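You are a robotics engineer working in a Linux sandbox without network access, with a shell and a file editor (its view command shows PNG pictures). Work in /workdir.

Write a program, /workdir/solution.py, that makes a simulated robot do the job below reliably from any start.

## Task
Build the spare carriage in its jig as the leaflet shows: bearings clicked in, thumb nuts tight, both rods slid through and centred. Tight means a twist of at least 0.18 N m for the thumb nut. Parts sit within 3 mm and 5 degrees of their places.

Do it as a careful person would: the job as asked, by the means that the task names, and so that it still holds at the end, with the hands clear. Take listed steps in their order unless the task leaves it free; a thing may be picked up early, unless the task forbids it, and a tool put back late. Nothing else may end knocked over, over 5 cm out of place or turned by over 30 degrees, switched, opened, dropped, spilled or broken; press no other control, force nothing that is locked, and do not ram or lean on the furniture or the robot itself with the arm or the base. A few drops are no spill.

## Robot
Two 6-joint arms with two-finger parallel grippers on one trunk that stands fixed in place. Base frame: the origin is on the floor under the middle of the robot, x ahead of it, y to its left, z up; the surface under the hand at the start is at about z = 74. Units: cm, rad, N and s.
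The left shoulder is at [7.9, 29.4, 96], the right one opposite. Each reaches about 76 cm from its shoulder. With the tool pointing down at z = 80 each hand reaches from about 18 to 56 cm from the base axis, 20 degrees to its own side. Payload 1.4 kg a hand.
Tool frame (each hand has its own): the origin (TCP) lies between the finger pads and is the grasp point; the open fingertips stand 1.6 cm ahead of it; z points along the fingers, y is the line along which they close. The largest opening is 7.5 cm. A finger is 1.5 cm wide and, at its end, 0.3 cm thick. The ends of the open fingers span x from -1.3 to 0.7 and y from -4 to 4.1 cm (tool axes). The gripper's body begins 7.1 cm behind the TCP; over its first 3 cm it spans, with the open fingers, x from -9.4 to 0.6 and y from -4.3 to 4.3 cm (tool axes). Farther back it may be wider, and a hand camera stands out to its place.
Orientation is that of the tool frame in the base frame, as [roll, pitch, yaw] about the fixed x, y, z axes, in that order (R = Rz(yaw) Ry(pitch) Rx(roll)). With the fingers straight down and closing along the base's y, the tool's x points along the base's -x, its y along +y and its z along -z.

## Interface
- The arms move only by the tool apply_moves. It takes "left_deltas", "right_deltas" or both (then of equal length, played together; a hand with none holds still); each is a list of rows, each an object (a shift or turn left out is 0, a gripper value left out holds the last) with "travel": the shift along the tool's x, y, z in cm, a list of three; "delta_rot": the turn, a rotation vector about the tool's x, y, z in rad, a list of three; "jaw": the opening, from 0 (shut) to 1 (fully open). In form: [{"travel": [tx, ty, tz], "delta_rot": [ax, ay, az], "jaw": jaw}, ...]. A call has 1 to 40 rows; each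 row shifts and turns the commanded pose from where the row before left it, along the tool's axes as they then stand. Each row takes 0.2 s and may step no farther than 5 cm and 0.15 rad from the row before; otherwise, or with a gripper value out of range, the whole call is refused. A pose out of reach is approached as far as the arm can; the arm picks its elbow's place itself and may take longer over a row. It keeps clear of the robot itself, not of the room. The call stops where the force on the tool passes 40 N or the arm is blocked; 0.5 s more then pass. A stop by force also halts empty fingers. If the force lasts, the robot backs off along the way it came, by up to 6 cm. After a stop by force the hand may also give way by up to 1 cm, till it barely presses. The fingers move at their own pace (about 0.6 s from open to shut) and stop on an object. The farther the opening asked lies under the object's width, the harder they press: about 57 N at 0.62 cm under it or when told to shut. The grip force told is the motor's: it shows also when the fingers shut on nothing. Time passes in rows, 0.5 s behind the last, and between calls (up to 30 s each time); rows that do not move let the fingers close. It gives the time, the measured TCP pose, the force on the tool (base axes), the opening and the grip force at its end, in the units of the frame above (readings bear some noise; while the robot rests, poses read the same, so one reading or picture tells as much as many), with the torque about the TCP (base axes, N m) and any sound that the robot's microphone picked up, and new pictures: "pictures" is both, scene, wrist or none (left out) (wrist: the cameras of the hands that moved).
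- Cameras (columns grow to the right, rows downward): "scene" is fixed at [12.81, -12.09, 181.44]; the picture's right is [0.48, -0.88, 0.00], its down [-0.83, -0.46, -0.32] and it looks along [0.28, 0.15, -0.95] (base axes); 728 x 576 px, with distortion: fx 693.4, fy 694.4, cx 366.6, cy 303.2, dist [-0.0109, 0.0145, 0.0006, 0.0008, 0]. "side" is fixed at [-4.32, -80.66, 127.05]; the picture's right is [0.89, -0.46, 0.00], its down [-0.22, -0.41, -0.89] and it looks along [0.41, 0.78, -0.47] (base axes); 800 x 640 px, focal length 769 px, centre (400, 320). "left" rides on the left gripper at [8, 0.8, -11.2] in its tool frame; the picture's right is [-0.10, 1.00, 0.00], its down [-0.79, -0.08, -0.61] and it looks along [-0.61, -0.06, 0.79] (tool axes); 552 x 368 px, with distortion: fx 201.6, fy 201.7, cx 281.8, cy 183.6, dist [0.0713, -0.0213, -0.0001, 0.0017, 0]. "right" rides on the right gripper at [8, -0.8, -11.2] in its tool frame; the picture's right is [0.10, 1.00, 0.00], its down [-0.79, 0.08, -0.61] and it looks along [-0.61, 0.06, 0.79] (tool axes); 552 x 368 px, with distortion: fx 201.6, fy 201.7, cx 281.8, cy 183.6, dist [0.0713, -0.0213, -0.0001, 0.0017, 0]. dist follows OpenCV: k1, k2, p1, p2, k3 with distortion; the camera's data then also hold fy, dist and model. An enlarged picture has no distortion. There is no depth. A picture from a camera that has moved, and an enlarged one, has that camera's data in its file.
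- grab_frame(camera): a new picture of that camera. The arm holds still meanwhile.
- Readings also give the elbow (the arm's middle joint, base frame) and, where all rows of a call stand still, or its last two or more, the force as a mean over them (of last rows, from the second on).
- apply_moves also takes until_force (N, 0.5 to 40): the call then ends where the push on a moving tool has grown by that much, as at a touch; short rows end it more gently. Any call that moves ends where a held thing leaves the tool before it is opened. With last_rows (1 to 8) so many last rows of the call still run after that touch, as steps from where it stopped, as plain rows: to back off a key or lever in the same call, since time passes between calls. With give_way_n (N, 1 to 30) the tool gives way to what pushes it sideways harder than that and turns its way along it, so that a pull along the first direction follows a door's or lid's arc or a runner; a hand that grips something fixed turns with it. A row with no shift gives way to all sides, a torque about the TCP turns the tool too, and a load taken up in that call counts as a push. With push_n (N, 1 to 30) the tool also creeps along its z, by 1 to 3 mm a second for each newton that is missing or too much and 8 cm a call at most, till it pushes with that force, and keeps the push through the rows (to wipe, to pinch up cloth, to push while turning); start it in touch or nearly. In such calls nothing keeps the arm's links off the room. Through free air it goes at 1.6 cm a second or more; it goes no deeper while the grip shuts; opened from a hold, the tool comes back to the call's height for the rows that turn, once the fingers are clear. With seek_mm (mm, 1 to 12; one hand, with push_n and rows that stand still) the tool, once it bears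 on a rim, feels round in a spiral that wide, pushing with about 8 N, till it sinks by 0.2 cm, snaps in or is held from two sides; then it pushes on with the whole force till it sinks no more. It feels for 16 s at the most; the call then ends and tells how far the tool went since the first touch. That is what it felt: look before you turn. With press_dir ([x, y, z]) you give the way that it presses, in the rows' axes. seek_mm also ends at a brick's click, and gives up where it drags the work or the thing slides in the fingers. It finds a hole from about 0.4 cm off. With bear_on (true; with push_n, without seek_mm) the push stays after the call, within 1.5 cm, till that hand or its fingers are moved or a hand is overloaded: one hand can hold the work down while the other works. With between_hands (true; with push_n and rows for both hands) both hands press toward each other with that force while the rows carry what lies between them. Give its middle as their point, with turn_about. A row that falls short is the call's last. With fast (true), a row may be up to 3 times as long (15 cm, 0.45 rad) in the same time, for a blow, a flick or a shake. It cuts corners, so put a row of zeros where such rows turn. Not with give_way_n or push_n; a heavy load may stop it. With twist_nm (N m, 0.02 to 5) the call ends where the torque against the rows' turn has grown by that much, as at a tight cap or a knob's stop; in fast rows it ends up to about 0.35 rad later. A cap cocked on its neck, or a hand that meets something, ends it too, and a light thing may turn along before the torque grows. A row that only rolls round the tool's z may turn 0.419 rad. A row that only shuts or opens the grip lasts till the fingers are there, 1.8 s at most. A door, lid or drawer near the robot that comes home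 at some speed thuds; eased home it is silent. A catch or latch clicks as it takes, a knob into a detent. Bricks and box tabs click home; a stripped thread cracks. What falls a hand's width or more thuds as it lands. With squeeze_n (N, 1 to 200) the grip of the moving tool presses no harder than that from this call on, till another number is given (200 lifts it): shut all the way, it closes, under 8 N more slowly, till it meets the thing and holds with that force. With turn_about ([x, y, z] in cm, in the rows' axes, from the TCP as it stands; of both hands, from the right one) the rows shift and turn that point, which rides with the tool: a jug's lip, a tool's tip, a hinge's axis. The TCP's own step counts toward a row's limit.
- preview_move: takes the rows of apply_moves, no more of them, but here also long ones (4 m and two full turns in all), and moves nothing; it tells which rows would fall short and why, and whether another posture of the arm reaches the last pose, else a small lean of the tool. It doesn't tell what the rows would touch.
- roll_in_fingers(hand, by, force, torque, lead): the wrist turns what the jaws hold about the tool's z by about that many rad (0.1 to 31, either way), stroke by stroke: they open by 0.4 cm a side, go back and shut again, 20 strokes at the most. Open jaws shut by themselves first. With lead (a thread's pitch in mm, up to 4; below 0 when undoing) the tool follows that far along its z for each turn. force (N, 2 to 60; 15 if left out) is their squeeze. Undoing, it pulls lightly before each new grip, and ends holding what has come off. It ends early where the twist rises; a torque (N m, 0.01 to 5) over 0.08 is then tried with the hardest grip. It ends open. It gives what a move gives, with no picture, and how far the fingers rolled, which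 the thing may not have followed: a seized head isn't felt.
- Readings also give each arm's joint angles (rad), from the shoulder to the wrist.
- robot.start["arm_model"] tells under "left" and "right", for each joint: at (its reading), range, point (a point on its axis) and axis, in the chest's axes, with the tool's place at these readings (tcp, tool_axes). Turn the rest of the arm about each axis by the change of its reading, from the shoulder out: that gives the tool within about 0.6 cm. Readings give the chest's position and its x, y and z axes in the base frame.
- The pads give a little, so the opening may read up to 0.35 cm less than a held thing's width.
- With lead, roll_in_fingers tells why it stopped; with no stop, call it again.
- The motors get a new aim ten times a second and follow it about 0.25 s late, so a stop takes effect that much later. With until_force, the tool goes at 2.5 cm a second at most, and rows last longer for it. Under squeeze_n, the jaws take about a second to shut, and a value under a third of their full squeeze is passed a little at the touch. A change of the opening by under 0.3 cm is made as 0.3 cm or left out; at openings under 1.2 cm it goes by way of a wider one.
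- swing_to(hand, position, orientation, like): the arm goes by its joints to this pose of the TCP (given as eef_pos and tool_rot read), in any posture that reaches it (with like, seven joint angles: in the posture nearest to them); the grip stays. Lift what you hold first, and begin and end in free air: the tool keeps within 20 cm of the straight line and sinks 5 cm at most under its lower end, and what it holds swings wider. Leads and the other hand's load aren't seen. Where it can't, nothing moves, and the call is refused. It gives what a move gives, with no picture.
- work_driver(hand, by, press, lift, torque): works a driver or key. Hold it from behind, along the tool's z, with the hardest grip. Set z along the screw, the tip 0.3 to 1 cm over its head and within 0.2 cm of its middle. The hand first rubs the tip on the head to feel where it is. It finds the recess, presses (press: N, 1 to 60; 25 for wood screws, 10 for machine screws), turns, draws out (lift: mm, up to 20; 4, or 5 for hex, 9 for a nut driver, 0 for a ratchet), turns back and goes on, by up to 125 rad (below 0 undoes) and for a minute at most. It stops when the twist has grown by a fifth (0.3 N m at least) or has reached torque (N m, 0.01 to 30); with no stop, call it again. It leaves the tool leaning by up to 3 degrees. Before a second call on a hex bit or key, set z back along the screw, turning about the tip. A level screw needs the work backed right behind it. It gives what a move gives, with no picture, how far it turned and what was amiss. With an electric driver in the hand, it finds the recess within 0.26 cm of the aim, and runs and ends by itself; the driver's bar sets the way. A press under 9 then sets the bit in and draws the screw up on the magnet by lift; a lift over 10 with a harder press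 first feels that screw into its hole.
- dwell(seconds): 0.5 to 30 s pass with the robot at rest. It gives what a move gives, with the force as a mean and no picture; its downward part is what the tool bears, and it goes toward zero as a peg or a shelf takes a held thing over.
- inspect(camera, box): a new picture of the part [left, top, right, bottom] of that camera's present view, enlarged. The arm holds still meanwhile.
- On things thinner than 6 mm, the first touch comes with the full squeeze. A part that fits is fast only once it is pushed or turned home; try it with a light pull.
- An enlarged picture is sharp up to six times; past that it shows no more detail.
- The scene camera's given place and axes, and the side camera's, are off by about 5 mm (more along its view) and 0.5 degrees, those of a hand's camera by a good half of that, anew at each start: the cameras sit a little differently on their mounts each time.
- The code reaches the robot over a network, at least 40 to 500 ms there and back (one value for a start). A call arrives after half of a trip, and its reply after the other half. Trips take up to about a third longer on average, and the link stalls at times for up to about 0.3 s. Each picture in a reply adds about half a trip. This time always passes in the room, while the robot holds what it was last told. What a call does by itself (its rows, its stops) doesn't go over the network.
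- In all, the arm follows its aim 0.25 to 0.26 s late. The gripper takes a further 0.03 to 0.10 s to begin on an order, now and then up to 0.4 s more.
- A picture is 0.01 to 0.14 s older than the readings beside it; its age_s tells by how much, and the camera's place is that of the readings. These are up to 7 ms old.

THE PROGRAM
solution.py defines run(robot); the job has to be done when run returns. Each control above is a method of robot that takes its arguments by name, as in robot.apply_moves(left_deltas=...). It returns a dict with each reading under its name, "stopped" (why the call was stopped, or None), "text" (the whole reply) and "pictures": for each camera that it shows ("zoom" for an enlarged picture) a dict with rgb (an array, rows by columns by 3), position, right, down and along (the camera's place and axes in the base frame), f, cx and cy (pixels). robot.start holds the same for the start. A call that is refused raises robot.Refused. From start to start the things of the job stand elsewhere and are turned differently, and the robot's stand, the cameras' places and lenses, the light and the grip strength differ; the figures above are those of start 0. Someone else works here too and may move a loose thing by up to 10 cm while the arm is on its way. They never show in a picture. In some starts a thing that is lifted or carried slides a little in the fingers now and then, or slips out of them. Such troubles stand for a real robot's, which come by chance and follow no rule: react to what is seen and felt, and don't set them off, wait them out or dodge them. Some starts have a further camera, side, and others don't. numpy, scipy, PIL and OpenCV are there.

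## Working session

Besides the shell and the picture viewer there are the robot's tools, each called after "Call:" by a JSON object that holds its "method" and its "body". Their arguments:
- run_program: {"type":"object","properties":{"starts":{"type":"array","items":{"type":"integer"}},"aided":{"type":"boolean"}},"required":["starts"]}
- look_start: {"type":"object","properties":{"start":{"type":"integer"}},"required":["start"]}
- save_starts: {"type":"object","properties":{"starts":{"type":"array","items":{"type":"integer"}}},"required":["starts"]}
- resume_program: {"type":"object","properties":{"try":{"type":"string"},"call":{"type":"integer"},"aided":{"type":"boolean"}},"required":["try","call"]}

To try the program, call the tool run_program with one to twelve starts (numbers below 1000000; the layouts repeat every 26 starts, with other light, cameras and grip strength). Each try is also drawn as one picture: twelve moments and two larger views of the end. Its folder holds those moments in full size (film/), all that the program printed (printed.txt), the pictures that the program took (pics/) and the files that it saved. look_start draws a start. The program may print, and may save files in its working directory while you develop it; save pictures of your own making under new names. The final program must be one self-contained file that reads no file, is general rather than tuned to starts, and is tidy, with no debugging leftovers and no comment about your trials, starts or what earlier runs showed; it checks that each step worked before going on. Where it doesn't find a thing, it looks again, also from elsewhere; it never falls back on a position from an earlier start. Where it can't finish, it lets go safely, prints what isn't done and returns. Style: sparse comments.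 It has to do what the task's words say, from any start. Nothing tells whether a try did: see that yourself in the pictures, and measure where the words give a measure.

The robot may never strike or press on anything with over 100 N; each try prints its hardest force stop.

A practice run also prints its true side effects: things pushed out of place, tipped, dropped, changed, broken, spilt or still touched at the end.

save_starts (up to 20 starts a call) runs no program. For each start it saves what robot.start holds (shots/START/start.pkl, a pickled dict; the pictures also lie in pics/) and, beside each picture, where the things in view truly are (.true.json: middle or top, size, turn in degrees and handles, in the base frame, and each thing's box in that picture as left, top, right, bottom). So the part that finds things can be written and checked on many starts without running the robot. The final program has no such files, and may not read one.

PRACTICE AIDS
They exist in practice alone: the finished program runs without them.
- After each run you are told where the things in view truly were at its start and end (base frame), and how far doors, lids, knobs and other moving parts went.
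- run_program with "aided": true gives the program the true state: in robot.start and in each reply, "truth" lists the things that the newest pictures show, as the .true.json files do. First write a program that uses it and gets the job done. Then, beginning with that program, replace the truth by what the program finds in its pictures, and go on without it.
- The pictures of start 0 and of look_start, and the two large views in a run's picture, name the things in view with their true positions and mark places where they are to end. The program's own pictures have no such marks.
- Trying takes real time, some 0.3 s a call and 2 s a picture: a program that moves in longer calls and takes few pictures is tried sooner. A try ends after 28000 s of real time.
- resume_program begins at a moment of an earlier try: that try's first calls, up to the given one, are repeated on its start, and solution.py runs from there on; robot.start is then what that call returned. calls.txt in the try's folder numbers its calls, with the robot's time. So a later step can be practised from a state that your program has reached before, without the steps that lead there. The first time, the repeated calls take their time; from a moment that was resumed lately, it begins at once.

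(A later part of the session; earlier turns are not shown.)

```bash
cd /workdir && cat src/g_bench.py
```

```text
# ---------------------------------------------------------------- moving about and looking

TILES = ([20, 0, 296, 184], [256, 0, 532, 184])
JIG_TILES = ([115, 0, 437, 215], *TILES)
# Poses to look from, for the left arm and mirrored for the right: x, y, z, heading, tilt.
VIEWS = [(30, 35, 100, 0, 0), (30, 12, 100, -15, 0), (52, 22, 102, -5, 20)]
MORE_VIEWS = [(40, 42, 100, 15, 10), (42, 4, 98, -30, 15), (24, 24, 97, -10, -5), (55, 36, 102, 8, 25)]
JIG_VIEWS = [(44, 10, 98, 0, 10), (44, -4, 98, -15, 20), (36, 18, 99, 0, 0), (52, 16, 100, 0, 20)]
PARKED = (26, 48, 98, 35, 5)


def footprint(centre, radius, height=1.0):
    return np.vstack([ring(radius, z, 12) for z in (-height, height)]) + centre


class Bench:
    """The two arms, and what is known of the things on the table."""

    def __init__(self, robot):
        self.arms = self.right, self.left = Arm(robot, "right"), Arm(robot, "left")
        self.things = [Thing(PLATFORM, Pose(p=TABLE * UP))]
        self.jig = self.table = self.busy = None
        self.failures, self.bad_grips = [], []

    def listen(self):
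        for arm in self.arms:
            arm.heard = ""

    def heard(self, sound):
        return any(sound in arm.heard for arm in self.arms)

    def room(self, *without):
        return Room([t for t in self.things if t not in without])

    def loose(self, *kinds):
        return [t for t in self.things if t.kind in kinds and not t.mounted]

    def lacking(self, kind):
        return COUNTS[kind] - sum(t.kind is kind and t.mounted for t in self.things)

    def failed(self, thing):
        return sum(norm((p - thing.pose.p)[:2]) < 1.5 for p in self.failures)

    def likeliest(self, kind):
        """The loose things of a kind that are most to be believed in."""
        return sorted(self.loose(kind), key=lambda t: 0.25 * self.failed(t) - t.merit)[:self.lacking(kind)]

    def prune(self, keep=None):
        """Forgets doubtful parts beyond the number that there must be."""
        for kind in SMALL:
            sure = self.likeliest(kind) + [keep]
            self.things = [t for t in self.things if t not in self.loose(kind) or t in sure or t.merit > 1.45]

    def raised(self, arm, q, height):
        J = arm.kin.jacobian(q)
        out = unit((arm.pose(q).p - arm.kin.base) * (1, 1, 0))
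        step = np.linalg.solve(np.array([out @ J[:3, 1:3], J[2, 1:3]]) + [[0, -6], [0, 0]], [-0.3 * height, height])
        return np.clip(q + np.r_[0, step, 0, 0, 0], LIMITS[:, 0] + 0.04, LIMITS[:, 1] - 0.04)

    def travel(self, arm, pose, jaw=None):
        """Goes to a pose in free air, rising on the way as far as is needed to clear things."""
        if self.busy is not arm:
            if self.busy:
                self.park(self.busy)
            arm.resume()
        self.busy = arm
        if norm(pose.p - arm.pose().p) > 12:
            arm.trim = Pose()
        room, start, goal = self.room(arm.held), arm.links(), arm.solve(arm.reachable(pose, 0.7))[0]
        width = max(arm.width, jaw or 0)

        def clearance(q):
            tool = arm.pose(q)
            load = room.distance((tool @ arm.hold)(arm.held.kind.points)) if arm.held else 9
            return min(room.clearance(arm, tool, width), load)

        enough, routes = min(2.0, 0.8 * clearance(start), 0.8 * clearance(goal)), []
        for height in (0, 3, 6, 10, 15):
            stops = [start, self.raised(arm, start, height), self.raised(arm, goal, height), goal] if height else [start, goal]
            least = min(clearance(q) for a, b in zip(stops, stops[1:]) for q in arm.sweep(a, b, 1.5))
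            routes.append((least, [q for a, b in zip(stops, stops[1:]) for q in arm.sweep(a, b)]))
            if least >= enough:
                break
        if jaw is not None:
            arm.jaw = min(jaw, OPENING)
        note('travel', arm.side, pose.p, 'rise', height, 'least', float(best(routes)[0]))  #DBG
        arm.glide(best(routes)[1], rest=2)

    def visit(self, arm, view, jaw=None):
        x, y, z, heading, tilt = view
        pose = Pose(tool_axes(arm.sign * heading * RAD, tilt * RAD), [x, arm.sign * y, z])
        while arm.solve(pose)[1] < 0.2 and pose.p[2] > 92:
            pose = pose.moved(-UP)
        self.travel(arm, pose, jaw)

    def park(self, arm):
        self.visit(arm, PARKED)
        self.busy = None

    def rise(self, arm, height, step=1.5):
        above = lambda: arm.reachable(arm.pose().moved(height * UP))
        while height > 1 and arm.solve(above())[1] < 0.03:
            height -= 0.5
        arm.move(above(), step, free=False)

    def assembly(self):
        """The carriage as far as it is built."""
        return PLATE + [s.placed(self.jig.inv() @ t.pose) for t in self.things if t.mounted for s in t.kind.solids]

    def occluders(self, arm, pic):
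        """What hides parts of the jig: the hand, what it holds, and what lies loose on the carriage."""
        lying = [t for t in self.loose(*COUNTS) if t is not arm.held and covered(t.pose.p, self.loose(CARRIAGE), 0)]
        return [pic.hand] + scene(pic, lying) + ([(arm.held.kind.solids, arm.eye.inv() @ arm.hold)] if arm.held else [])

    def sight(self, arm):
        """Fits the jig in a picture, and corrects the arm's model by it."""
        pic = arm.look_at(self.jig(footprint(-UP, 11)))
        pose, _, spread = arm.expect(self.jig)
        doubt, solids, others = math.sqrt(max(np.linalg.eigvalsh(spread[:2, :2]))), STAND + self.assembly(), self.occluders(arm, pic)
        for slack in (0.6, 1.2, 2.4):
            span = int(np.clip(pic.f / max(pose.p[2], 5) * (2.5 * doubt + slack), 12, 120))
            start = slide(pic, solids, pose, others, span, turns=np.arange(-2, 3) * 0.035 if max(doubt, slack) > 1 else (0.0,))
            firm = np.linalg.inv(4 * spread + np.linalg.inv(stiffness(slack / 1.2, slack / 40)))
            fit = Fit([pic], solids, start, firm, others, prior=pose, reaches=(10, 7, 4, 2.5))
            note('sight', arm.side, 'doubt', doubt, 'sup', fit.support, fit.count, twist(pose, fit.pose) * [1, 1, 1, 57, 57, 57]); snap('sight', fit, [pic])  #DBG
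            if fit.support >= 0.6 and fit.count >= 100:
                arm.learn(self.jig, fit)
                arm.anchor(self.jig, fit.pose)
                return True
        return False

    def glimpse(self, arm, pic):
        """Corrects the hand's place by a part of the jig that a picture happens to show."""
        pose, scale = pic.pose.inv() @ self.jig, pic.f / norm(self.jig.p - pic.pose.p)
        fit = Fit([pic], STAND + self.assembly(), pose, stiffness(vec(0.4, 0.4, 0.15), 0.002, pic.pose.R.T),
                  self.occluders(arm, pic), reaches=(0.6 * scale, 0.25 * scale, 5, 2.5))
        note('glimpse', fit.support, fit.count, twist(self.jig, pic.pose @ fit.pose)[:3]); snap('glimpse', fit, [pic])  #DBG
        if fit.support > 0.6 and fit.count > 80:
            arm.anchor(self.jig, fit.pose)
            pic.pose = arm.camera()

    def anchor(self, arm, *close):
        """Corrects the hand's place by a view of the carriage, and by any closer ones."""
        wide = arm.look_at(self.jig(footprint(0 * UP, 7.5)))
        pose, solids = wide.pose.inv() @ self.jig, self.assembly()
        others = self.occluders(arm, wide) + [(STAND, pose)]
        fits = [Fit([wide, *close], solids, pose, stiffness(0.25, 0.006), others, (9, 5, 2.5))]
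        if fits[0].support < 0.7:
            start = slide(wide, solids, pose, others, 36)
            fits.append(Fit([wide, *close], solids, start, stiffness(0.5, 0.01), others, (7, 4, 2.5), pose))
        fit = max(fits, key=lambda f: f.support + 0.03 * (f is fits[0]))
        note('register', np.array([f.support for f in fits]), fit.count, twist(self.jig, arm.camera() @ fit.pose) * [1, 1, 1, 57, 57, 57]); snap('reg', fit, [wide, *close])  #DBG
        if fit.support > 0.55:
            arm.anchor(self.jig, fit.pose)

    def locate_jig(self):
        for box, arm, view in itertools.product(JIG_TILES, self.arms, JIG_VIEWS):
            self.visit(arm, view, 0.0)
            pic = arm.look(box)
            fit = find_jig(pic)
            note('jig', fit.support, fit.count); snap('jig', fit, [pic])  #DBG
            if fit.support > 0.62 and fit.count > 150:
                seen = pic.pose @ fit.pose
                self.jig = Pose(rot(wrap(math.atan2(seen.R[1, 0], seen.R[0, 0]), math.pi) * UP), vec(*seen.p[:2], DECK))
                if seen.R[:, 0] @ self.jig.R[:, 0] < 0:
                    fit.pose = fit.pose @ Pose(rot(math.pi * UP))
                arm.learn(self.jig, fit)
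                self.things += [Thing(HOLDER, self.jig), Thing(CARRIAGE, self.jig)]
                return
        raise Stuck("the jig was not found")

    def calibrate(self, arm):
        """Looks at the jig from several sides, to learn how the arm's readings err."""
        out = unit((self.jig.p - arm.kin.base) * (1, 1, 0))
        seen = 0
        for turn, tilt, height, aside in ((0, 15, 18, 0), (35, 20, 13, 0), (-35, 30, 9, 0), (0, 45, 8, 0),
                                          (-20, 10, 12, 14), (20, 25, 16, 6), (0, 30, 14, -4), (-15, 20, 18, 4)):
            pose = Pose(tool_axes(math.atan2(out[1], out[0]) + arm.sign * turn * RAD, tilt * RAD),
                        self.jig.p + height * UP - 0.6 * height * math.tan(tilt * RAD) * out + vec(-1, arm.sign * aside, 0))
            for _ in range(10):
                if arm.solve(pose)[1] > 0.5:
                    self.travel(arm, pose)
                    seen += self.sight(arm)
                    break
                pose = pose.moved(-2 * out)
            if seen == 5:
                return
        if seen < 3:
            raise Stuck("the " + arm.side + " hand's camera did not find the jig")

    def scan(self, arm, views):
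        pics = []
        for view in views:
            self.visit(arm, view, 0.0)
            pics += [arm.look(tile) for tile in TILES]
        return pics

    def survey(self):
        for arm in self.arms:
            views = VIEWS + MORE_VIEWS
            while not arm.find_fingers():
                if not views:
                    raise Stuck("the " + arm.side + " hand's camera did not find the fingers")
                self.visit(arm, views.pop(0))
        self.park(self.left)
        self.locate_jig()
        pics = []
        for arm in self.arms:
            self.calibrate(arm)
            pics += self.scan(arm, VIEWS[::-1])
        if not self.find_fixtures(pics):
            pics += self.scan(self.left, MORE_VIEWS) + self.scan(self.right, MORE_VIEWS)
            if not self.find_fixtures(pics):
                raise Stuck("the cover or the rods were not found")
        self.list_parts(pics)

    def find_fixtures(self, pics):
        self.table = find_table(pics)
        found = [Thing(HOLDER, self.jig)]
        for kind, z, hx, hy in ((BOARD, 0.8, 7, 10), (COVER_REST, 1.9, 2.5, 6.2), (ROD_REST, 0.8, 4, 6)):
            merit, pose = find_slab(pics, TABLE + z, hx, hy, found)
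            found.append(Thing(kind, pose.moved(-z * UP), merit))
        merit, pose = find_leaflet(pics)
        found.append(Thing(LEAFLET, pose, merit))
        _, board, cover_rest, rod_rest, leaflet = found
        note('fixtures', [(t.kind.name, round(float(t.merit), 2), t.pose.p[:2]) for t in found])  #DBG
        if min(cover_rest.merit, rod_rest.merit) < 0.65:
            return False
        self.things += [t for t in found[1:] if t.merit > 0.5] + [Thing(COVER, cover_rest.pose.moved(RESTS[COVER] * UP), 2)]
        self.things += [Thing(ROD, rod_rest.pose @ Pose(ALONG, [x, 0, RESTS[ROD]]), 2) for x in (2.2, -2.2)]
        return True

    def list_parts(self, pics):
        sightings = [(t, pic, norm(t.pose.p - pic.pose.p)) for pic in pics for t in PartFinder(pic, self.things, self.table, 0.8).parts()]
        kept = []
        for thing, pic, distance in sorted(sightings, key=lambda s: 0.012 * s[2] - s[0].merit):
            if all(other is pic or norm(thing.pose.p - t.pose.p) > 0.5 + 0.06 * distance for t, other in kept):
                kept.append((thing, pic))
        found = [self.at_rest(t) for t, _ in kept]
        self.things = [t for t in self.things if t not in self.loose(*SMALL)] + found
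        self.prune()
        for t in found: note('part', t.kind.name, t.pose.p, t.pose.R[:, 2], float(t.merit))  #DBG

    def list_large(self, pics, kind):
        """Puts down where the cover or the rods may be now: on their rest or on the table."""
        self.things = [t for t in self.things if t not in self.loose(kind)]
        rest = self.loose(COVER_REST if kind is COVER else ROD_REST)[0]
        taken = [t for t in self.things if t.kind not in SMALL and t.kind is not PLATFORM]
        if kind is ROD:
            merit, pose = find_slab(pics, TABLE + 0.8, 4, 6, [t for t in taken if t is not rest])
            rest.pose = pose.moved(-0.8 * UP) if merit > 0.65 else rest.pose
            self.things += [Thing(ROD, rest.pose @ Pose(ALONG, [x, 0, RESTS[ROD]]), 0.5) for x in (2.2, -2.2)]
            merit, pose = find_rod(pics, self.table, taken)
            self.things += [Thing(ROD, pose, 1 + merit)] * bool(merit > 0.35)
        else:
            merit, pose = find_slab(pics, TABLE + 0.5, 2.5, 6.2, taken)
            self.things.append(Thing(COVER, pose.moved(-0.25 * UP) if merit > 0.65 else rest.pose.moved(RESTS[COVER] * UP), 2))
        note('large', kind.name, float(merit), pose.p, pose.R[:, 1])  #DBG

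    def at_rest(self, part):
        """Sets a fitted part upright or level, and on what is under it, where it is nearly so."""
        axis, overhang, spread = part.pose.R[:, 2], 0.0, 0.0
        if abs(axis[2]) > 0.997 or abs(axis[2]) < 0.11:
            resting = unit(axis * ((0, 0, 1) if abs(axis[2]) > 0.5 else (1, 1, 0)))
            part.pose, axis = part.pose.turned(swing(axis, resting)), resting
            overhang, spread = 0.5 * part.kind.radius, max(0, part.kind.half - part.kind.radius)
        floor = max(floor_at(self.things, part.pose(end * UP), overhang) for end in (spread, -spread))
        lift = floor + part.kind.extent(axis) - part.pose.p[2]
        part.pose = part.pose.moved(lift * (lift > -0.55) * UP)
        return part

    def group(self, thing):
        """The thing, with the rest that it lies on and whatever else lies there."""
        for rest in self.loose(COVER_REST, ROD_REST):
            load = [t for t in self.loose(COVER, ROD) if t.pose.p[2] > TABLE + 1.5 and covered(t.pose.p, [rest], 0)]
            if thing in load:
                return [rest] + load
        return [thing]

    def refit(self, pic, thing, reach):
        """Corrects the place of a flat or long thing; gives by how much it is seen too high, or None."""
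        group, centre = self.group(thing), thing.pose.p
        placed = lambda things: [s.placed(thing.pose.inv() @ t.pose) for t in things for s in t.kind.solids]
        solids, rest = placed(group), placed(t for t in group if t is not thing)
        firm = stiffness(vec(reach, reach, 0.25), vec(0.008, 0.008, 0.08), pic.pose.R.T)
        pose, scale, fits = pic.pose.inv() @ thing.pose, pic.f / norm(centre - pic.pose.p), []
        for yaw in (None, 0, 0.035, -0.035, 0.07, -0.07):
            start = pose if yaw is None else slide(pic, solids, pic.pose.inv() @ thing.pose.turned(yaw * UP), [pic.hand], int(reach * scale))
            fits.append(Fit([pic], solids, start, firm, [pic.hand], (max(0.3 * scale, 6), max(0.12 * scale, 4), 3, 2.5), pose))
            if fits[-1].support > 0.8:
                break
        fit = max(fits, key=lambda f: f.support)
        own = Fit([pic], thing.kind.solids, fit.pose, stiffness(0.05, 0.005), [pic.hand, (rest, fit.pose)], (4, 2.5))
        seen = pic.pose @ fit.pose
        note('refit', thing.kind.name, np.array([f.support for f in fits]), fit.count, 'own', own.support, own.count, twist(thing.pose, seen) * [1, 1, 1, 57, 57, 57]); snap('refit', fit, [pic])  #DBG
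        if fit.support < 0.4 or own.support < 0.5 or own.count < 30:
            return None
        yaw = twist(thing.pose, seen)[5]
        for t in group:
            t.pose = t.pose.turned(yaw * UP, centre).moved((seen.p - centre) * (1, 1, 0))
        return seen.p[2] - centre[2]

    def look_around(self, arm, centre, radius):
        """Brings the parts near a place up to date; gives those that were seen."""
        pic = arm.look_at(footprint(centre, radius))
        if norm(centre - self.jig.p) < 14:
            self.glimpse(arm, pic)
        for thing in self.loose(BOARD, COVER):
            if np.linalg.norm(thing.pose(thing.kind.points) - centre, axis=1).min() < 5:
                self.refit(pic, thing, 1.2)
        finder = PartFinder(pic, self.things, self.table)
        found = [self.at_rest(t) for t in finder.parts() if norm(t.pose.p - centre) < 2 * radius]
        for thing in self.loose(*SMALL):
            if finder.shows(thing.pose.p) and norm(thing.pose.p - centre) < radius or any(
                    norm(thing.pose.p - t.pose.p) < 1.6 for t in found):
                self.things.remove(thing)
        self.things += found
        for t in found: note('  seen', t.kind.name, t.pose.p, t.pose.R[:, 2], np.round(t.info, 2)); snap('seen', t.fit, [pic])  #DBG
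        return found

    def measure(self, arm, thing, enough=0.5):
        """Fits a loose thing in a close picture; its size tells how high the hand is."""
        kind = thing.kind
        if kind not in SMALL:
            high = self.refit(arm.look_at(thing.pose(1.2 * kind.points)), thing, 1.5)
            arm.trim = arm.trim.moved(-(high or 0) * UP)
            return high is not None
        pic = arm.look_at(footprint(thing.pose.p, 2.0), kind.zoom)
        taller = [t for t in self.things if (t.mounted or t.kind not in (*SMALL, PLATFORM, LEAFLET))
                  and t.pose(t.kind.points)[:, 2].max() > thing.pose.p[2] + 0.3]
        fit = hunt(pic, kind.solids, pic.pose.inv() @ thing.pose, stiffness(0.4, 0.12), [pic.hand] + scene(pic, taller), 0.8)
        seen = pic.pose @ fit.pose
        note('measure', kind.name, fit.support, fit.count, seen.p - thing.pose.p, seen.R[:, 2]); snap('measure', fit, [pic])  #DBG
        resting = self.at_rest(Thing(kind, seen)).pose
        if fit.support < enough or fit.count < 30 or resting.p[2] - seen.p[2] > 0.95:
            return False
        thing.pose, arm.trim = resting, arm.trim.moved(resting.p - seen.p)
        return True

    def measure_held(self, arm, close=None):
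        """Fits the held thing between the fingers."""
        kind, tool = arm.held.kind, arm.eye.inv()
        if kind is ROD:
            return self.measure_rod(arm, close)
        pic = close or arm.look_at((arm.pose() @ arm.hold)(kind.points * 1.15), kind.zoom)
        pitch = 0.15 if kind in SMALL else 0.04
        firm, scale = stiffness(vec(0.2, 0.05, 0.2), vec(0.03, pitch, 0.03), tool.R), pic.f / 14
        reaches, fits = (max(0.15 * scale, 6), max(0.06 * scale, 4), 3, 2.5), []
        turns = (0,) if kind is BEARING and abs(arm.hold.R[1, 2]) > 0.9 else (0, 2 * pitch, -2 * pitch)
        for turn, x, z in itertools.product(turns, (0, -0.35, 0.35, -0.7, 0.7), (0, 0.35, -0.3, -0.65)):
            start = tool @ arm.hold.moved([x, 0, z]).turned([0, turn, 0])
            fits.append(Fit([pic], kind.solids, start, firm, [pic.hand], reaches))
            if fits[0].support > 0.72 or fits[-1].support > 0.85:
                break
        fit = max(fits, key=lambda f: f.support * min(1, f.count / 60) - 0.2 * norm(f.pose.p - tool(arm.hold.p)))
        note('held', kind.name, fit.support, fit.count, len(fits), twist(arm.hold, arm.eye @ fit.pose) * [1, 1, 1, 57, 57, 57], 'w', float(arm.width)); snap('held', fit, [pic])  #DBG
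        if fit.support > 0.45 and fit.count > 25:
            arm.rehold(arm.eye @ fit.pose)

    def measure_rod(self, arm, close):
        """A held rod's sides tell how it lies across the fingers, its ends how far it has slid and dipped."""
        whole, pose = arm.look_at((arm.pose() @ arm.hold)(ROD.points * 1.15)), arm.eye.inv() @ arm.hold
        pics = [whole] + [close] * bool(close)
        firm = stiffness(vec(0.01, 0.05, 0.01), vec(0.03, 0.001, 0.03), arm.eye.R.T)
        fit = Fit(pics, ROD.solids, pose, firm, [whole.hand], (8, 5, 3, 2.5))
        if fit.support > 0.45 and fit.count > 25:
            pose = fit.pose
        shift, clearness = rod_end([whole], pose, [whole.hand], -1, 1.6)
        if clearness > 10:
            pose = pose @ Pose(p=shift * UP)
        dip = close and rod_tip(close, pose)
        if dip is not None:
            pose = pose.turned(cross(pose.R[:, 2], dip) / 19, pose(-10 * UP))
        note('held rod', fit.support, fit.count, 'rear', float(shift), float(clearness), 'tip moved', (arm.eye @ pose)(10 * UP) - arm.hold(10 * UP), 'w', float(arm.width)); snap('held', fit, pics)  #DBG
        arm.rehold(arm.eye @ pose)

    def seen_at(self, arm, kind, seat, heights, enough=0.6):
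        """The pose in which a thing that was let go is seen at or over its seat, or None."""
        pic = arm.look_at(seat(kind.points * 1.3) + np.mean(heights) * UP, kind.zoom)
        others, scale = [pic.hand, (self.assembly(), pic.pose.inv() @ self.jig)], pic.f / norm(seat.p - pic.pose.p)
        firm = stiffness(vec(0.1, 0.1, 0.3), 0.05, pic.pose.R.T)
        fits = [Fit([pic], kind.solids, pic.pose.inv() @ seat.moved(h * UP), firm, others, (0.2 * scale, 0.1 * scale, 3, 2.5))
                for h in heights]
        fit = max(fits, key=lambda f: f.support * min(f.count, 60) + 4 * (f is fits[0]))
        note('seen at', kind.name, np.array([f.support for f in fits]), fit.count, twist(seat, pic.pose @ fit.pose) * [1, 1, 1, 57, 57, 57]); snap('seated', fit, [pic])  #DBG
        return pic.pose @ fit.pose if fit.support > enough and fit.count > 30 else None
```

```bash
cd /workdir && sed -n 1,290p src/i_job.py
```

```text
# ---------------------------------------------------------------- building

# The leaflet's steps, in the carriage's axes.
STEPS = ([(BEARING, Pose(ALONG, clip)) for clip in CLIPS]
         + [(IDLER, Pose(p=[x, y, 1.0])) for x, y, _ in PINS]
         + [(SPACER, Pose(p=[x, y, 1.0])) for x, y, _ in STUDS]
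         + [(COVER, Pose(p=[0, 0, 2.25]))]
         + [(NUT, Pose(p=[x, y, 3.15])) for x, y, _ in STUDS]
         + [(ROD, Pose(ALONG, [x, 0, 1.05])) for x in (4.2, -4.2)])
TIGHT = 0.38         # N m as read: the twist asked for, the wrist's friction and a margin
FIRM = 0.22          # N m as read: more than a running nut takes
NUT_JAW = 4.6        # cm between the fingers on their way back round a nut
FEED = vec(-12.6, -11.4, -10.2, -9.2, -8.3, -7.6)      # offsets of a rod on its way to the second bearing
AIMS = ((0.04, 0), (0.14, 0.04), (-0.08, 0.04), (0.08, -0.08), (0.12, 0.14))      # the hand outward and up, try by try
ROD_IN = 6.8         # a rod so far from its seat is surely past the second bearing's mouth


def pressed(R):
    """The middle of a bearing under the shut fingertips; leaning ones bear on its top with their edge."""
    return vec(0.3 + 0.55 * ramp(math.acos(-R[2, 2]), 15 * RAD, 45 * RAD), 0, 2.26)


def offset(arm, line):
    """How far along a line the held rod's middle is."""
    return ((arm.pose() @ arm.hold).p - line.p) @ line.R[:, 2]


class Job(Fetcher):
    def aligned(self, arm, seat, play=0.04):
        """The tool's pose with the held thing at its seat, turned no more than that needs."""
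        if arm.held.kind is not COVER:
            spin = twist(seat, arm.pose() @ arm.hold)[3:] @ seat.R[:, 2]
            seat = seat.turned(np.clip(spin, -play, play) * seat.R[:, 2])
        return seat @ arm.hold.inv()

    def register(self, arm, guide):
        """Measures the held thing and the carriage from where the hand stands; guide: the points that matter."""
        kind, held = arm.held.kind, (arm.pose() @ arm.hold)(arm.held.kind.points * 1.15)
        close = arm.look_at(guide if kind is ROD else np.vstack([held, guide]), kind.zoom)
        self.measure_held(arm, close)
        self.anchor(arm, close)

    def line_up(self, arm, seat):
        """Brings the held thing just above its guide; gives the tool's pose with the thing seated."""
        entry = ENTRY[arm.held.kind]
        for _ in range(3):
            self.register(arm, footprint(seat.p + (entry - 1) * UP, 1.2, 0.6))
            tool = self.aligned(arm, seat)
            miss = arm.miss(tool.moved(entry * UP), arm.hold.p)
            note('line up', miss)  #DBG
            if norm(miss[:2]) < 0.35:
                break
            if miss[2] > -0.3:
                self.rise(arm, miss[2] + 1.2, 0.5)
            arm.move(tool.moved((entry + 1.2) * UP), 0.5)
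        arm.move(tool.moved((entry + 0.5) * UP), 0.5)
        return tool

    def hover(self, arm, seat):
        entry = ENTRY[arm.held.kind]
        self.travel(arm, seat.moved((3.5 + max(entry, 1.6)) * UP) @ arm.hold.inv())
        self.sight(arm)
        self.measure_held(arm)
        arm.move(self.aligned(arm, seat).moved((entry + 1.6) * UP), 1.0)

    def lay_in(self, arm, seat):
        """Lowers a bearing onto its clip; where it stands on the clip's end, tries anew."""
        self.hover(arm, seat)
        for more in (True, True, False):
            tool = self.line_up(arm, seat)
            arm.settle(tool.moved(0.9 * UP), arm.hold.p, 0.08)
            arm.move(tool.moved(0.45 * UP), 0.3, free=False)
            arm.settle(tool.moved(0.45 * UP), arm.hold.p, 0.12, 2)
            arm.move(tool, 0.3, free=False)
            miss = arm.miss(tool, arm.hold.p)
            note('on clip', miss)  #DBG
            if miss[2] > (-0.3 if more else -0.7) and norm(miss[:2]) < (0.25 if more else 0.6):
                return True
            arm.move(tool.moved(1.4 * UP), 0.5, free=False)
        self.rise(arm, 3, 1.0)
        if self.seen_at(arm, BEARING, seat, (0, 0.2)):
            self.things.append(Thing(BEARING, seat, 2))
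        return False

    def feel_in(self, arm, mouth, point, way, along, span, depth):
        """Rubs a point of the held thing to and fro over its guide's mouth; tells whether it sinks in."""
        stops, lead, nut = [-arm.miss(mouth, point)], 0.15, arm.held.kind is NUT
        sign = math.copysign(1, stops[0] @ along)
        for aside in (0, 0, 0.1, -0.1, 0.2, -0.2, None):
            here, sinks, sign = stops[-1], np.array(stops) @ way, -sign
            note('  feel', aside, float(sinks[-1]), float(here @ along), float(here @ cross(way, along)), 'lead', float(lead), arm.reply[arm.side + '_ft_force'])  #DBG
            if sinks[-1] > np.clip(sinks.min() + 0.8 * depth, 0.1 if nut else 0.7 * depth, depth):
                return norm(cross(here, way)) < {NUT: 0.47, COVER: 0.9}.get(arm.held.kind, 0.55)
            if aside is None:
                return nut and sinks[-1] > 0.1 and np.ptp(np.array(stops[-3:]) @ along) < 0.2
            goal = sign * (span + lead) * along + aside * cross(way, along) + sinks[-1] * way
            path = np.linspace(here, goal, 2 + int(norm(goal - here) / 0.12))[1:]
            arm.glide([arm.solve(mouth.moved(shift))[0] for shift in path], 3.0 * way, push=True)
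            stops.append(-arm.miss(mouth, point))
            lead = np.clip(lead + 0.8 * (span - sign * stops[-1] @ along), 0, 0.6)

    def slip_on(self, arm, seat):
        """Lowers a bored thing over its pin or studs."""
        self.hover(arm, seat)
        kind, entry = arm.held.kind, ENTRY[arm.held.kind]
        out = unit((seat.p - (arm.camera().p if kind is COVER else arm.kin.base)) * (1, 1, 0))
        for yaw in (0, 0.015, -0.015):
            tool = self.line_up(arm, seat).turned(yaw * UP, seat.p)
            foot, mouth = arm.hold.p - arm.pose().R[2] * kind.half, tool.moved(entry * UP)
            arm.settle(mouth.moved(0.3 * UP), foot, 0.05)
            note('lined', arm.miss(mouth.moved(0.3 * UP), foot))  #DBG
            arm.move(mouth.moved(-0.8 * UP), 0.25, free=False)
            sunk = self.feel_in(arm, mouth, foot, -UP, out, 0.28, 0.33)
            if sunk and kind is NUT:
                self.turn(arm, seat.p, -0.9)
                arm.press(-1.2 * UP, 2)
                return True
            if sunk:
                arm.move(Pose(arm.pose().R, vec(*arm.pose().p[:2], tool.p[2] + 0.1)), 0.5, free=False)
                miss = arm.miss(tool, foot)
                note('down', miss)  #DBG
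                if miss[2] > -0.6 if kind is COVER else norm(miss[:2]) < 0.5:
                    return True
            arm.press(0 * UP, 2)
            arm.move(arm.pose().moved((1.2 + max(0, arm.miss(mouth, foot)[2] - 0.4)) * UP), 0.5, free=False)
        self.rise(arm, 3, 1.0)
        return False

    def thread(self, arm, seat):
        """Slides the held rod through the first bearing and into the second."""
        axis, tip = seat.R[:, 2], lambda: arm.hold(10 * UP)
        at = lambda depth: self.aligned(arm, seat).moved((depth - ENTRY[ROD]) * axis)
        self.travel(arm, seat.moved(-(ENTRY[ROD] + 3) * axis + 5 * UP) @ arm.hold.inv())
        self.sight(arm)
        self.measure_held(arm)
        arm.move(arm.reachable(at(-3)), 1.0)
        for up in (0, 0, 0.2, -0.2, 0.4):
            for _ in range(3):
                arm.move(at(-1.4), 0.6)
                self.register(arm, footprint(seat.p - 5.3 * axis, 1.6))
                note('line up', arm.miss(at(-1.4), tip()), twist(arm.pose(), at(-1.4))[3:] * 57)  #DBG
                if norm(arm.miss(at(-1.4), tip())) < 0.5:
                    break
            mouth = at(0).moved(up * UP)
            arm.move(mouth.moved(-0.6 * axis), 0.4)
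            arm.settle(mouth.moved(-0.5 * axis), tip(), 0.05)
            note('lined', up, arm.miss(mouth.moved(-0.5 * axis), tip()))  #DBG
            arm.move(mouth.moved(1.2 * axis), 0.3, free=False)
            if self.feel_in(arm, mouth, tip(), axis, UP, 0.3, 0.75) and self.feed(arm, seat):
                return True
            arm.press(0 * UP, 2)
            arm.move(arm.pose().moved((arm.miss(mouth, tip()) @ axis - 1.2) * axis), 0.5, free=False)
            if self.heard("pop"):
                break
        arm.move(arm.reachable(at(-3)), 0.6)
        self.rise(arm, 4, 1.0)
        return False

    def pivot(self, arm, line):
        """Corrects the hand's place, and takes it that the held rod points through the first bearing."""
        self.anchor(arm)
        rod = arm.pose() @ arm.hold
        grip = rod(rod.inv()(arm.pose()(TIP)) * UP)
        arm.hold = arm.pose().inv() @ rod.turned(swing(rod.R[:, 2], unit(line(-3.6 * UP) - grip)), grip)

    def shove(self, arm, line, goal, lift=0.08, force=0, learn=False):
        """Moves the held rod along a line to this offset, with this much more force; tells whether it got near."""
        if self.heard("pop"):
            lift = -0.12      # keeps a loosened bearing down between its clip's ends
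        axis, start, tool = line.R[:, 2], offset(arm, line), self.aligned(arm, line, 0.08).moved(lift * UP)
        at = lambda share, spin: tool.moved((start + share * (goal - start)) * axis).turned(share * spin * axis, line.p)

        def bother(spin):
            """A joint that has to turn back makes the hand dip; a little spin about the rod can spare it that."""
            q, spare = arm.solve(at(1, spin))
            return ((q - arm.links()) * arm.way < -GRAIN) @ vec(1, 2, 2, 0.4, 0.4, 0.1) + 30 * abs(spin) + 5 * (spare < 0.15)

        spin = min(np.arange(-3, 4) * 0.007, key=bother)
        goals = [arm.solve(at(share ** 2 * (3 - 2 * share), spin))[0] for share in np.arange(1, 7) / 6]
        drag, arm.calls, arm.load = arm.drag.copy(), 0, np.zeros(6)
        with contextlib.suppress(Setback):
            arm.glide(goals, force * axis if force else None, learn)
        short = abs(goal - offset(arm, line))
        note('fed', float(offset(arm, line)), 'to', float(goal), 'spin %.3f' % spin, 'force %.1f' % force, -arm.miss(self.aligned(arm, line, 1).moved(offset(arm, line) * axis), TIP), np.round(arm.aim - arm.q, 3).tolist(), arm.reply[arm.side + '_ft_force'], arm.reply[arm.side + '_moment'], arm.heard)  #DBG
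        if short > 0.5:
            arm.drag = drag
        return short < 0.5

    def nudge(self, arm, line, goal):
        """Works a sticking rod on to this offset by force; aiming far ahead would cant and jam it."""
        force = 1
        while force < 7 and offset(arm, line) < goal and not self.heard("pop"):
            before = offset(arm, line)
            self.shove(arm, line, before + 0.3, force=force)
            force = force + 1 if offset(arm, line) < before + 0.2 else 1
        return offset(arm, line) >= goal

    def advance(self, arm, line):
        for goal in FEED[FEED > offset(arm, line) + 0.4]:
            if not (self.shove(arm, line, goal, learn=True) or self.nudge(arm, line, goal - 0.3)):
                return False
            if goal in FEED[[2, 4]]:
                self.pivot(arm, line)
        self.nudge(arm, line, 0.2 - ROD_IN)
        return offset(arm, line) > -ROD_IN and not self.heard("pop")

    def feed(self, arm, line):
        """Slides the held rod on into the second bearing; where it sticks, draws back and aims anew, and at last draws it out."""
        drag, outward = arm.drag.copy(), unit((line.p - self.jig.p) * (1, 1, 0))
        self.pivot(arm, line)
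        for again, (aside, up) in enumerate(AIMS):
            aim = line.turned(cross(aside * outward + up * UP, line.R[:, 2]) / 6.3, line(-3.6 * UP))
            if again:
                for back in (0.4, 0.8):
                    self.shove(arm, aim, max(offset(arm, line) - back, FEED[0] - 1), 0.11)
                self.anchor(arm)
            through = self.advance(arm, aim)
            if through or self.heard("pop"):
                break
        if through:
            self.shove(arm, line, max(-ROD_SHORT, offset(arm, line) + 0.15), 0.05)
        else:
            for goal in np.r_[offset(arm, line), FEED[FEED < offset(arm, line) - 0.4][::-1]]:
                self.shove(arm, line, goal - 0.6, learn=True)
        arm.drag = drag
        arm.press(0 * UP, 2)
        return through

    def bring(self, kind, place):
        """Fetches a thing, puts it on its guide and lets go; gives it, or None if it didn't go on."""
        arm, seat = self.fetch(kind, place)
        if not arm:
            return self.lodged(kind, place)
        checkpoint(self, 'held', arm=arm.side, seat=seat)  #DBG
        if not {BEARING: self.lay_in, ROD: self.thread}.get(kind, self.slip_on)(arm, seat):
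            if kind is not COVER:
                self.set_down(arm, place)
            return None
        return self.let_go(arm)

    def lose(self, thing):
        """Forgets a thing that isn't where it was put, and looks for it close by."""
        self.things.remove(thing)
        self.look_around(self.busy, thing.pose.p, 8)

    def check(self, thing, place):
        """Looks whether a thing has slid down to its seat; forgets one that isn't on its guide at all."""
        seen = None
        for enough in (0.6, 0.5, 0.42):
            self.sight(self.busy)
            seen = self.seen_at(self.busy, thing.kind, place, (0, 0.5, 1.0), enough) or seen
            if seen and seen.p[2] < place.p[2] + 0.4:
                return True
            self.rise(self.busy, 1.5)
        if seen:
            thing.pose = seen
        else:
            self.lose(thing)
        return False

    def pressings(self, bearing, place):
        """Unlike ways to set the shut fingertips on a bearing, the best first."""
        room, choices, ways = self.room(bearing), [], []
        for arm, yaw, tilt in itertools.product(self.arms, (0, -15, 15, -30, 30), TILTS[TILTS > 0]):
            R = self.jig.R @ tool_axes(yaw * RAD, tilt)
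            tool = Pose(R, place.p - R @ pressed(R))
            ease = room.ease(arm, tool, (0.0,), lift=2.5)
            if ease is not None:
                far = norm(place.p - arm.kin.base)
                choices.append((ease - 0.5 * tilt - 0.01 * abs(yaw) - 0.5 * (arm is not self.busy) - 0.2 * max(0, far - 54), arm, tool))
        for _, arm, tool in sorted(choices, key=lambda c: -c[0]):
            if all(arm is not other or tool.gap(pose)[1] > 0.4 for other, pose in ways):
                ways.append((arm, tool))
        return ways

    def press_home(self, arm, tool):
        """Presses ever harder till a snap is heard; tells whether the fingertips met anything."""
        point, met = pressed(tool.R), True
        note('click', arm.side, math.degrees(math.acos(-tool.R[2, 2])), float(norm(tool(point) - arm.kin.base)))  #DBG
        self.travel(arm, tool.moved(3.5 * UP), 0.0)
        self.sight(arm)
        arm.move(tool.moved(0.8 * UP))
        arm.settle(tool.moved(0.7 * UP), point, 0.1, 3)
        arm.move(tool.moved(0.1 * UP), 0.3, free=False)
        with contextlib.suppress(Setback):
            for force in (6, 14, 16, 18, 20, 22, 24, 26):
                arm.press(arm.easiest(force), 3)
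                note('press', force, arm.heard, arm.miss(tool, point), arm.reply[arm.side + '_ft_force'], arm.aim - arm.q)  #DBG
```

```bash
cd /workdir && sed -n 290,560p src/i_job.py; cat /tmp/s7.py
```

```text
                note('press', force, arm.heard, arm.miss(tool, point), arm.reply[arm.side + '_ft_force'], arm.aim - arm.q)  #DBG
                met = arm.miss(tool, point)[2] < 0.7 + 0.045 * force
                if self.heard("snap") or not met:
                    break
        arm.press(0 * UP, 3)
        self.rise(arm, 4)
        return met

    def click(self, bearing, place):
        """Presses home a bearing that lies level on its clip."""
        for arm, tool in (5 * self.pressings(bearing, place)[:3])[:5]:
            seen = self.seen_at(self.busy, BEARING, place, (0, 0.4))
            bearing.pose = seen or place
            if self.heard("snap") or seen and (abs(seen.R[2, 2]) > 0.075 or norm((seen.p - place.p)[:2]) > 0.4):
                break
            met = self.press_home(arm, tool)
            if self.heard("snap"):
                break
            if not met and not self.seen_at(arm, BEARING, place, (0, 0.4), 0.5):
                self.lose(bearing)
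                break
        return self.heard("snap")

    def reseat(self, place):
        """Puts a rod's bearings home again, as many as were heard to leave their clips."""
        out = sum(arm.heard.count("pop") for arm in self.arms)
        self.listen()
        bearings = [t for t in self.things if t.kind is BEARING and t.mounted and norm(t.pose.p - place.p) < 5]
        for way, bearing in itertools.product((0, 1, 2), bearings):
            for arm, tool in self.pressings(bearing, bearing.pose)[way:way + 1] if out and bearing in self.things else []:
                self.listen()
                if not self.press_home(arm, tool) and not self.seen_at(arm, BEARING, bearing.pose, (0, 0.4), 0.5):
                    self.lose(bearing)
                    self.mount(BEARING, bearing.pose)
                out -= self.heard("snap")
        if out:
            print("A bearing was heard to leave its clip; it has been pressed down again, but did not click.")

    def turning(self, room, arm, centres):
        """The tilt and the range of headings that give the longest clockwise stroke on a nut."""
        out = centres[0] - arm.kin.base
        headings, choices = math.atan2(out[1], out[0]) + np.arange(100, -101, -10) * RAD, []
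        for tilt in np.arange(0, 46, 5) * RAD:
            free = [all(room.ease(arm, nut_grip(c, heading, tilt), (NUT_JAW - 0.2,), 0.25, 2, 1.3) is not None for c in centres)
                    for heading in headings]
            runs, n = ndimage.label(free)
            for k in range(n):
                span = headings[runs == k + 1]
                choices.append((span[0] - span[-1] - 1.5 * tilt, arm, tilt, span[0], span[-1]))
        return best(choices)

    def turn(self, arm, centre, angle):
        """Turns the gripped nut about its stud, bearing down on it all the while; tells whether it then resists."""
        start, resists = arm.pose(), True
        with contextlib.suppress(Setback):
            arm.glide(arm.arc(start, angle, centre), -5.0 * UP, push=True)
            resists = arm.reply[arm.side + "_moment"][2] > FIRM
        note('turn', float(angle), resists, 'did', twist(start, arm.pose())[3:], 'at', arm.pose()(start.inv()(centre)) - centre, arm.reply[arm.side + '_moment'], float(arm.width))  #DBG
        return resists

    def tighten(self, arm, centre):
        """Turns the gripped nut on in small steps; tells whether it then bears the full twist."""
        start, twists = arm.pose(), []
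        for step in range(1, 15):
            with contextlib.suppress(Setback):
                arm.glide([arm.solve(start.turned(-0.04 * step * UP, centre))[0]], -3.0 * UP, push=True)
            twists.append(arm.reply[arm.side + "_moment"][2])
            if np.sum(np.array(twists) > TIGHT) == 3 or step > 4 and max(twists) < FIRM + 0.04:
                break
        note('tighten', np.array(twists))  #DBG
        return np.sum(np.array(twists) > TIGHT) >= 2

    def close_on(self, arm, tool):
        """Grips the nut; where a finger comes to stand on it, lifts the hand and lines it up anew."""
        drag = arm.drag.copy()
        for _ in range(3):
            if arm.pose().gap(tool)[0] > 0.6:
                arm.move(tool, 0.5)
            arm.settle(tool, TIP, 0.15, 2)
            miss = arm.miss(tool, TIP)
            if norm(miss) < 0.3:
                break
            arm.resume()
            if miss[2] < -0.5:
                note('stands on the nut', miss)  #DBG
                arm.drag = drag.copy()
                arm.move(tool.moved(1.8 * UP), 0.5, free=False)
                self.sight(arm)
                arm.settle(tool.moved(1.6 * UP), TIP, 0.12, 3)
        arm.shut(45)
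        note('regrip', arm.miss(tool, TIP), float(arm.width))  #DBG

    def screw_down(self, nut, place):
        """Runs a nut down its stud, stroke by stroke, and tightens it."""
        room = self.room(nut, *self.loose(CARRIAGE))
        plans = [self.turning(room, a, [place.p, place.p + 0.6 * UP]) for a in self.arms]
        if not any(plans):
            raise Stuck("the nut can't be turned")
        _, arm, tilt, first, last = best([(p[0] + 0.4 * (p[1] is self.busy), *p[1:]) for p in plans if p])
        note('strokes', arm.side, math.degrees(tilt), math.degrees(first), math.degrees(last))  #DBG
        height, near, misses = np.clip(nut.pose.p[2] - place.p[2], 0, 0.7), False, 0
        find = lambda: self.seen_at(arm, NUT, place, (height, height + 0.3, height - 0.3))
        heading = lambda: (first + last) / 2 + twist(nut_grip(nut.pose.p, (first + last) / 2, tilt), arm.pose())[5]
        self.travel(arm, nut_grip(place.p, first, tilt).moved(4 * UP), NUT_JAW)
        self.sight(arm)
        arm.move(nut_grip(place.p, first, tilt).moved(2 * UP))
        for _ in range(math.ceil(75 / (first - last))):
            seen, across = find() or self.sight(arm) and find(), arm.pose().R[:, 1]
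            if seen:
                arm.trim = arm.trim.moved((place.p - seen.p) @ across * across)
            height = np.clip(seen.p[2] - place.p[2] if seen else height - 0.02 * (first - last), 0, 1.2)
            nut.pose = place.moved(height * UP)
            self.close_on(arm, nut_grip(nut.pose.p, first, tilt))
            misses = misses + 1 if arm.width < 2 else 0
            tight = not misses and near and self.tighten(arm, nut.pose.p)
            if not misses and not tight:
                near = self.turn(arm, nut.pose.p, last - heading()) or height < 0.15
            arm.press(-1.2 * UP, 2)
            arm.open(NUT_JAW)
            if tight or misses > (1 if seen else 0):
                self.rise(arm, 4, 1.0)
                if not tight:
                    self.check(nut, place)
                return tight
            now = heading()
            arm.glide(arm.arc(nut_grip(nut.pose.p, now, tilt), first - now, nut.pose.p))
        raise Stuck("a nut does not get tight")

    def slide_home(self, arm, line):
        """Slides the gripped rod to the middle: by long steps while it runs, by force where it sticks."""
        lag, force = 0.1, 0
        for _ in range(24):
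            rest = -offset(arm, line)
            if abs(rest) < 0.07 or force > 5:
                break
            step = math.copysign(min(abs(rest) + lag, 0.3 if force else 1.3), rest)
            self.shove(arm, line, step - rest, -0.05, math.copysign(force, rest))
            made = (offset(arm, line) + rest) * np.sign(step)
            lag = np.clip(abs(step) - made, 0, 1) if made < abs(rest) else 0.7 * lag
            force = force + 1 if made < 0.2 and abs(rest) > 0.8 else 0

    def shift_rod(self, rod, place):
        """Takes a rod in the bearings by one end and slides it to the middle."""
        room, choices, stroke = self.room(rod), [], place.p - rod.pose.p
        for arm, grip in itertools.product(self.arms, rod_grips(rod, (5, 20, 35), (18.4,))):
            eases = []
            for share in np.linspace(0, 1, 2 + int(norm(stroke) / 1.5)):
                eases.append(room.ease(arm, grip.tool.moved(share * stroke), (2.2, 0.8), lift=2.5))
                if eases[-1] is None:
                    break
            else:
                choices.append((min(eases) - 0.3 * grip.cost + 0.5 * (arm is self.busy), arm, grip.tool))
        if not choices:
            raise Stuck("a rod's end can't be reached")
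        _, arm, tool = best(choices)
        note('shift', arm.side, tool.R[:, 2], stroke)  #DBG
        self.travel(arm, tool.moved(3.5 * UP), 2.2)
        self.sight(arm)
        arm.move(tool.moved(1.8 * UP))
        arm.settle(tool.moved(1.7 * UP), TIP, 0.12, 3)
        arm.move(tool, 0.5, free=False)
        self.sight(arm)
        arm.settle(tool, TIP, 0.12, 3)
        note('at grip', arm.miss(tool, TIP))  #DBG
        arm.shut(30)
        note('shut', float(arm.width))  #DBG
        if arm.width > 0.4:
            line = Pose(about(place.R[:, 2] * np.sign(place.R[:, 2] @ (rod.pose.p - tool.p))), place.p)
            arm.held, arm.gripped, arm.hold = rod, arm.width, arm.pose().inv() @ Pose(line.R, rod.pose.p)
            self.slide_home(arm, line)
            arm.press(0 * UP, 2)
            self.let_go(arm, 1.0)
        self.rise(arm, 4, 1.0)

    def rod_ends(self, arm, pose, span):
        """How far those ends of a rod in the bearings that are seen clearly lie from this pose."""
        shifts = []
        for end in (-1, 1):
            pic = arm.look_at(footprint(pose(10 * end * UP), span + 0.6))
            others = [pic.hand, (STAND + self.assembly(), pic.pose.inv() @ self.jig)]
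            shift, clearness = rod_end([pic], pic.pose.inv() @ pose, others, end, span)
            note('  end', end, span, float(shift), float(clearness))  #DBG
            shifts += [shift] * bool(clearness > 32 / span ** 2 and abs(shift) < span - 0.1)
        return shifts

    def rod_offset(self, place, guess):
        """How far along its axis a rod in the bearings is seen from centred, or None."""
        arm, looks = self.busy, 0
        for tilt, height in ((15, 6.5), (25, 9), (35, 7), (20, 7.5), (10, 10), (45, 9), (5, 8), (30, 11)):
            view = arm.reachable(Pose(self.jig.R @ tool_axes(0, tilt * RAD), place.p + height * UP))
            if arm.solve(view)[1] > 0.05:
                self.travel(arm, view, 0.0)
                self.sight(arm)
                looks += 1
                shifts = self.rod_ends(arm, place @ Pose(p=guess * UP), 2.0)
                if len(shifts) == 2 and np.ptp(shifts) < 0.5 or len(shifts) == 1 and looks > 2:
                    return guess + np.mean(shifts)
                if not shifts:
                    guess += np.mean(self.rod_ends(arm, place @ Pose(p=guess * UP), 8.0) or [-guess])
        return None

    def centre(self, rod, place):
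        """Slides a rod through its bearings till both ends stand out alike."""
        believed = lambda: (rod.pose.p - place.p) @ place.R[:, 2]
        off = believed()
        for _ in range(5):
            rod.pose = place @ Pose(p=off * UP)
            self.reseat(place)
            self.shift_rod(rod, place)
            self.reseat(place)
            off = self.rod_offset(place, believed())
            note('offset', off)  #DBG
            if off is None:
                self.things.remove(rod)
                return False
            if abs(off) < 0.16:
                break
        if abs(off) > 0.3:
            raise Stuck("a rod could not be centred")
        return True

    def mount(self, kind, place):
        finish, thing = {BEARING: self.click, NUT: self.screw_down, ROD: self.centre}.get(kind, self.check), None
        stopped = False
        self.listen()
        for _ in range(10):
            try:
                if stopped:
                    stopped = False
                    self.recover()
                if kind is ROD and not any(arm.held for arm in self.arms):
                    self.reseat(place)
                thing = thing or self.bring(kind, place)
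                if thing:
                    self.rise(self.busy, 4, 1.0)
                    checkpoint(self, 'let go', thing=thing)  #DBG
                    if finish(thing, place):
                        thing.pose, thing.mounted = place, True
                        return
                    note('NOT DONE', kind.name)  #DBG
                thing = None
            except Setback as setback:
                note('SETBACK', str(setback))  #DBG
                stopped = True
        raise Stuck("the " + kind.name + " could not be put in")

    def build(self):
        self.survey()
        for kind, pose in STEPS:
            self.mount(kind, self.jig @ pose)
        self.park(self.busy)

    def give_up(self):
        """Sets down what a hand holds, and takes the hands away."""
        if self.busy:
            self.recover()
            if self.busy.held:
                self.set_down(self.busy, self.jig)
            self.park(self.busy)


def run(robot):
    job = Job(robot)
    try:
        job.build()
    except (Stuck, Setback, robot.Refused) as trouble:
        lacking = ", ".join(f"{job.lacking(kind)} x {kind.name}" for kind in COUNTS if job.lacking(kind))
        print(f"Stopped: {trouble}. Not in place: {lacking or 'nothing'}.")
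        with contextlib.suppress(Stuck, Setback, robot.Refused):
            job.give_up()
exec(open('/tmp/lib.py').read())
import time
from PIL import Image
np.set_printoptions(precision=2,suppress=True,linewidth=200)
import sys; sys.path.insert(0,'/workdir/tools'); from pics import readlog
L=readlog('/workdir/runs/032_start11440')['pics']
idx=[i for i,e in enumerate(L) if e['t']>1530 and any(f['tag']=='refit' for f in e['fits'])][:11]
job,pics,L=loadrun('032_start11440',783,only=idx)
rest=job.loose(ROD_REST)[0]; ims=[]
for i in idx:
    pic=pics[i]; t=time.time()
    r=Thing(ROD_REST,rest.pose); job.things.append(r); high=job.refit(pic,r,1.5); job.things.remove(r)
    if high is not None: pic.pose=pic.pose.moved(-high*UP)
    pose=find_askew(pic,r.pose)
    print(i,high,LOG[-1] if 'LOG' in globals() else '',round(time.time()-t,1))
    im=np.ascontiguousarray(pic.e['rgb']).copy()
    if pose:
        o=Outline(pic,ROD.solids,pic.pose.inv()@pose,[],4.0)
        for uv in pic.pixel((pic.pose.inv()@pose)(o.points)): cv2.circle(im,tuple(np.round(uv).astype(int).tolist()),1,(255,0,0),-1)
    ims.append(cv2.resize(im,(368,245)))
ims+=[0*ims[0]]*(12-len(ims))
Image.fromarray(np.vstack([np.hstack(ims[k:k+4]) for k in (0,4,8)])).save('/tmp/o.png')
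print('truth', rot(vec(0,0,-(-72+90)*RAD))@vec(41.1-37.8,-0.2,1.6))
```

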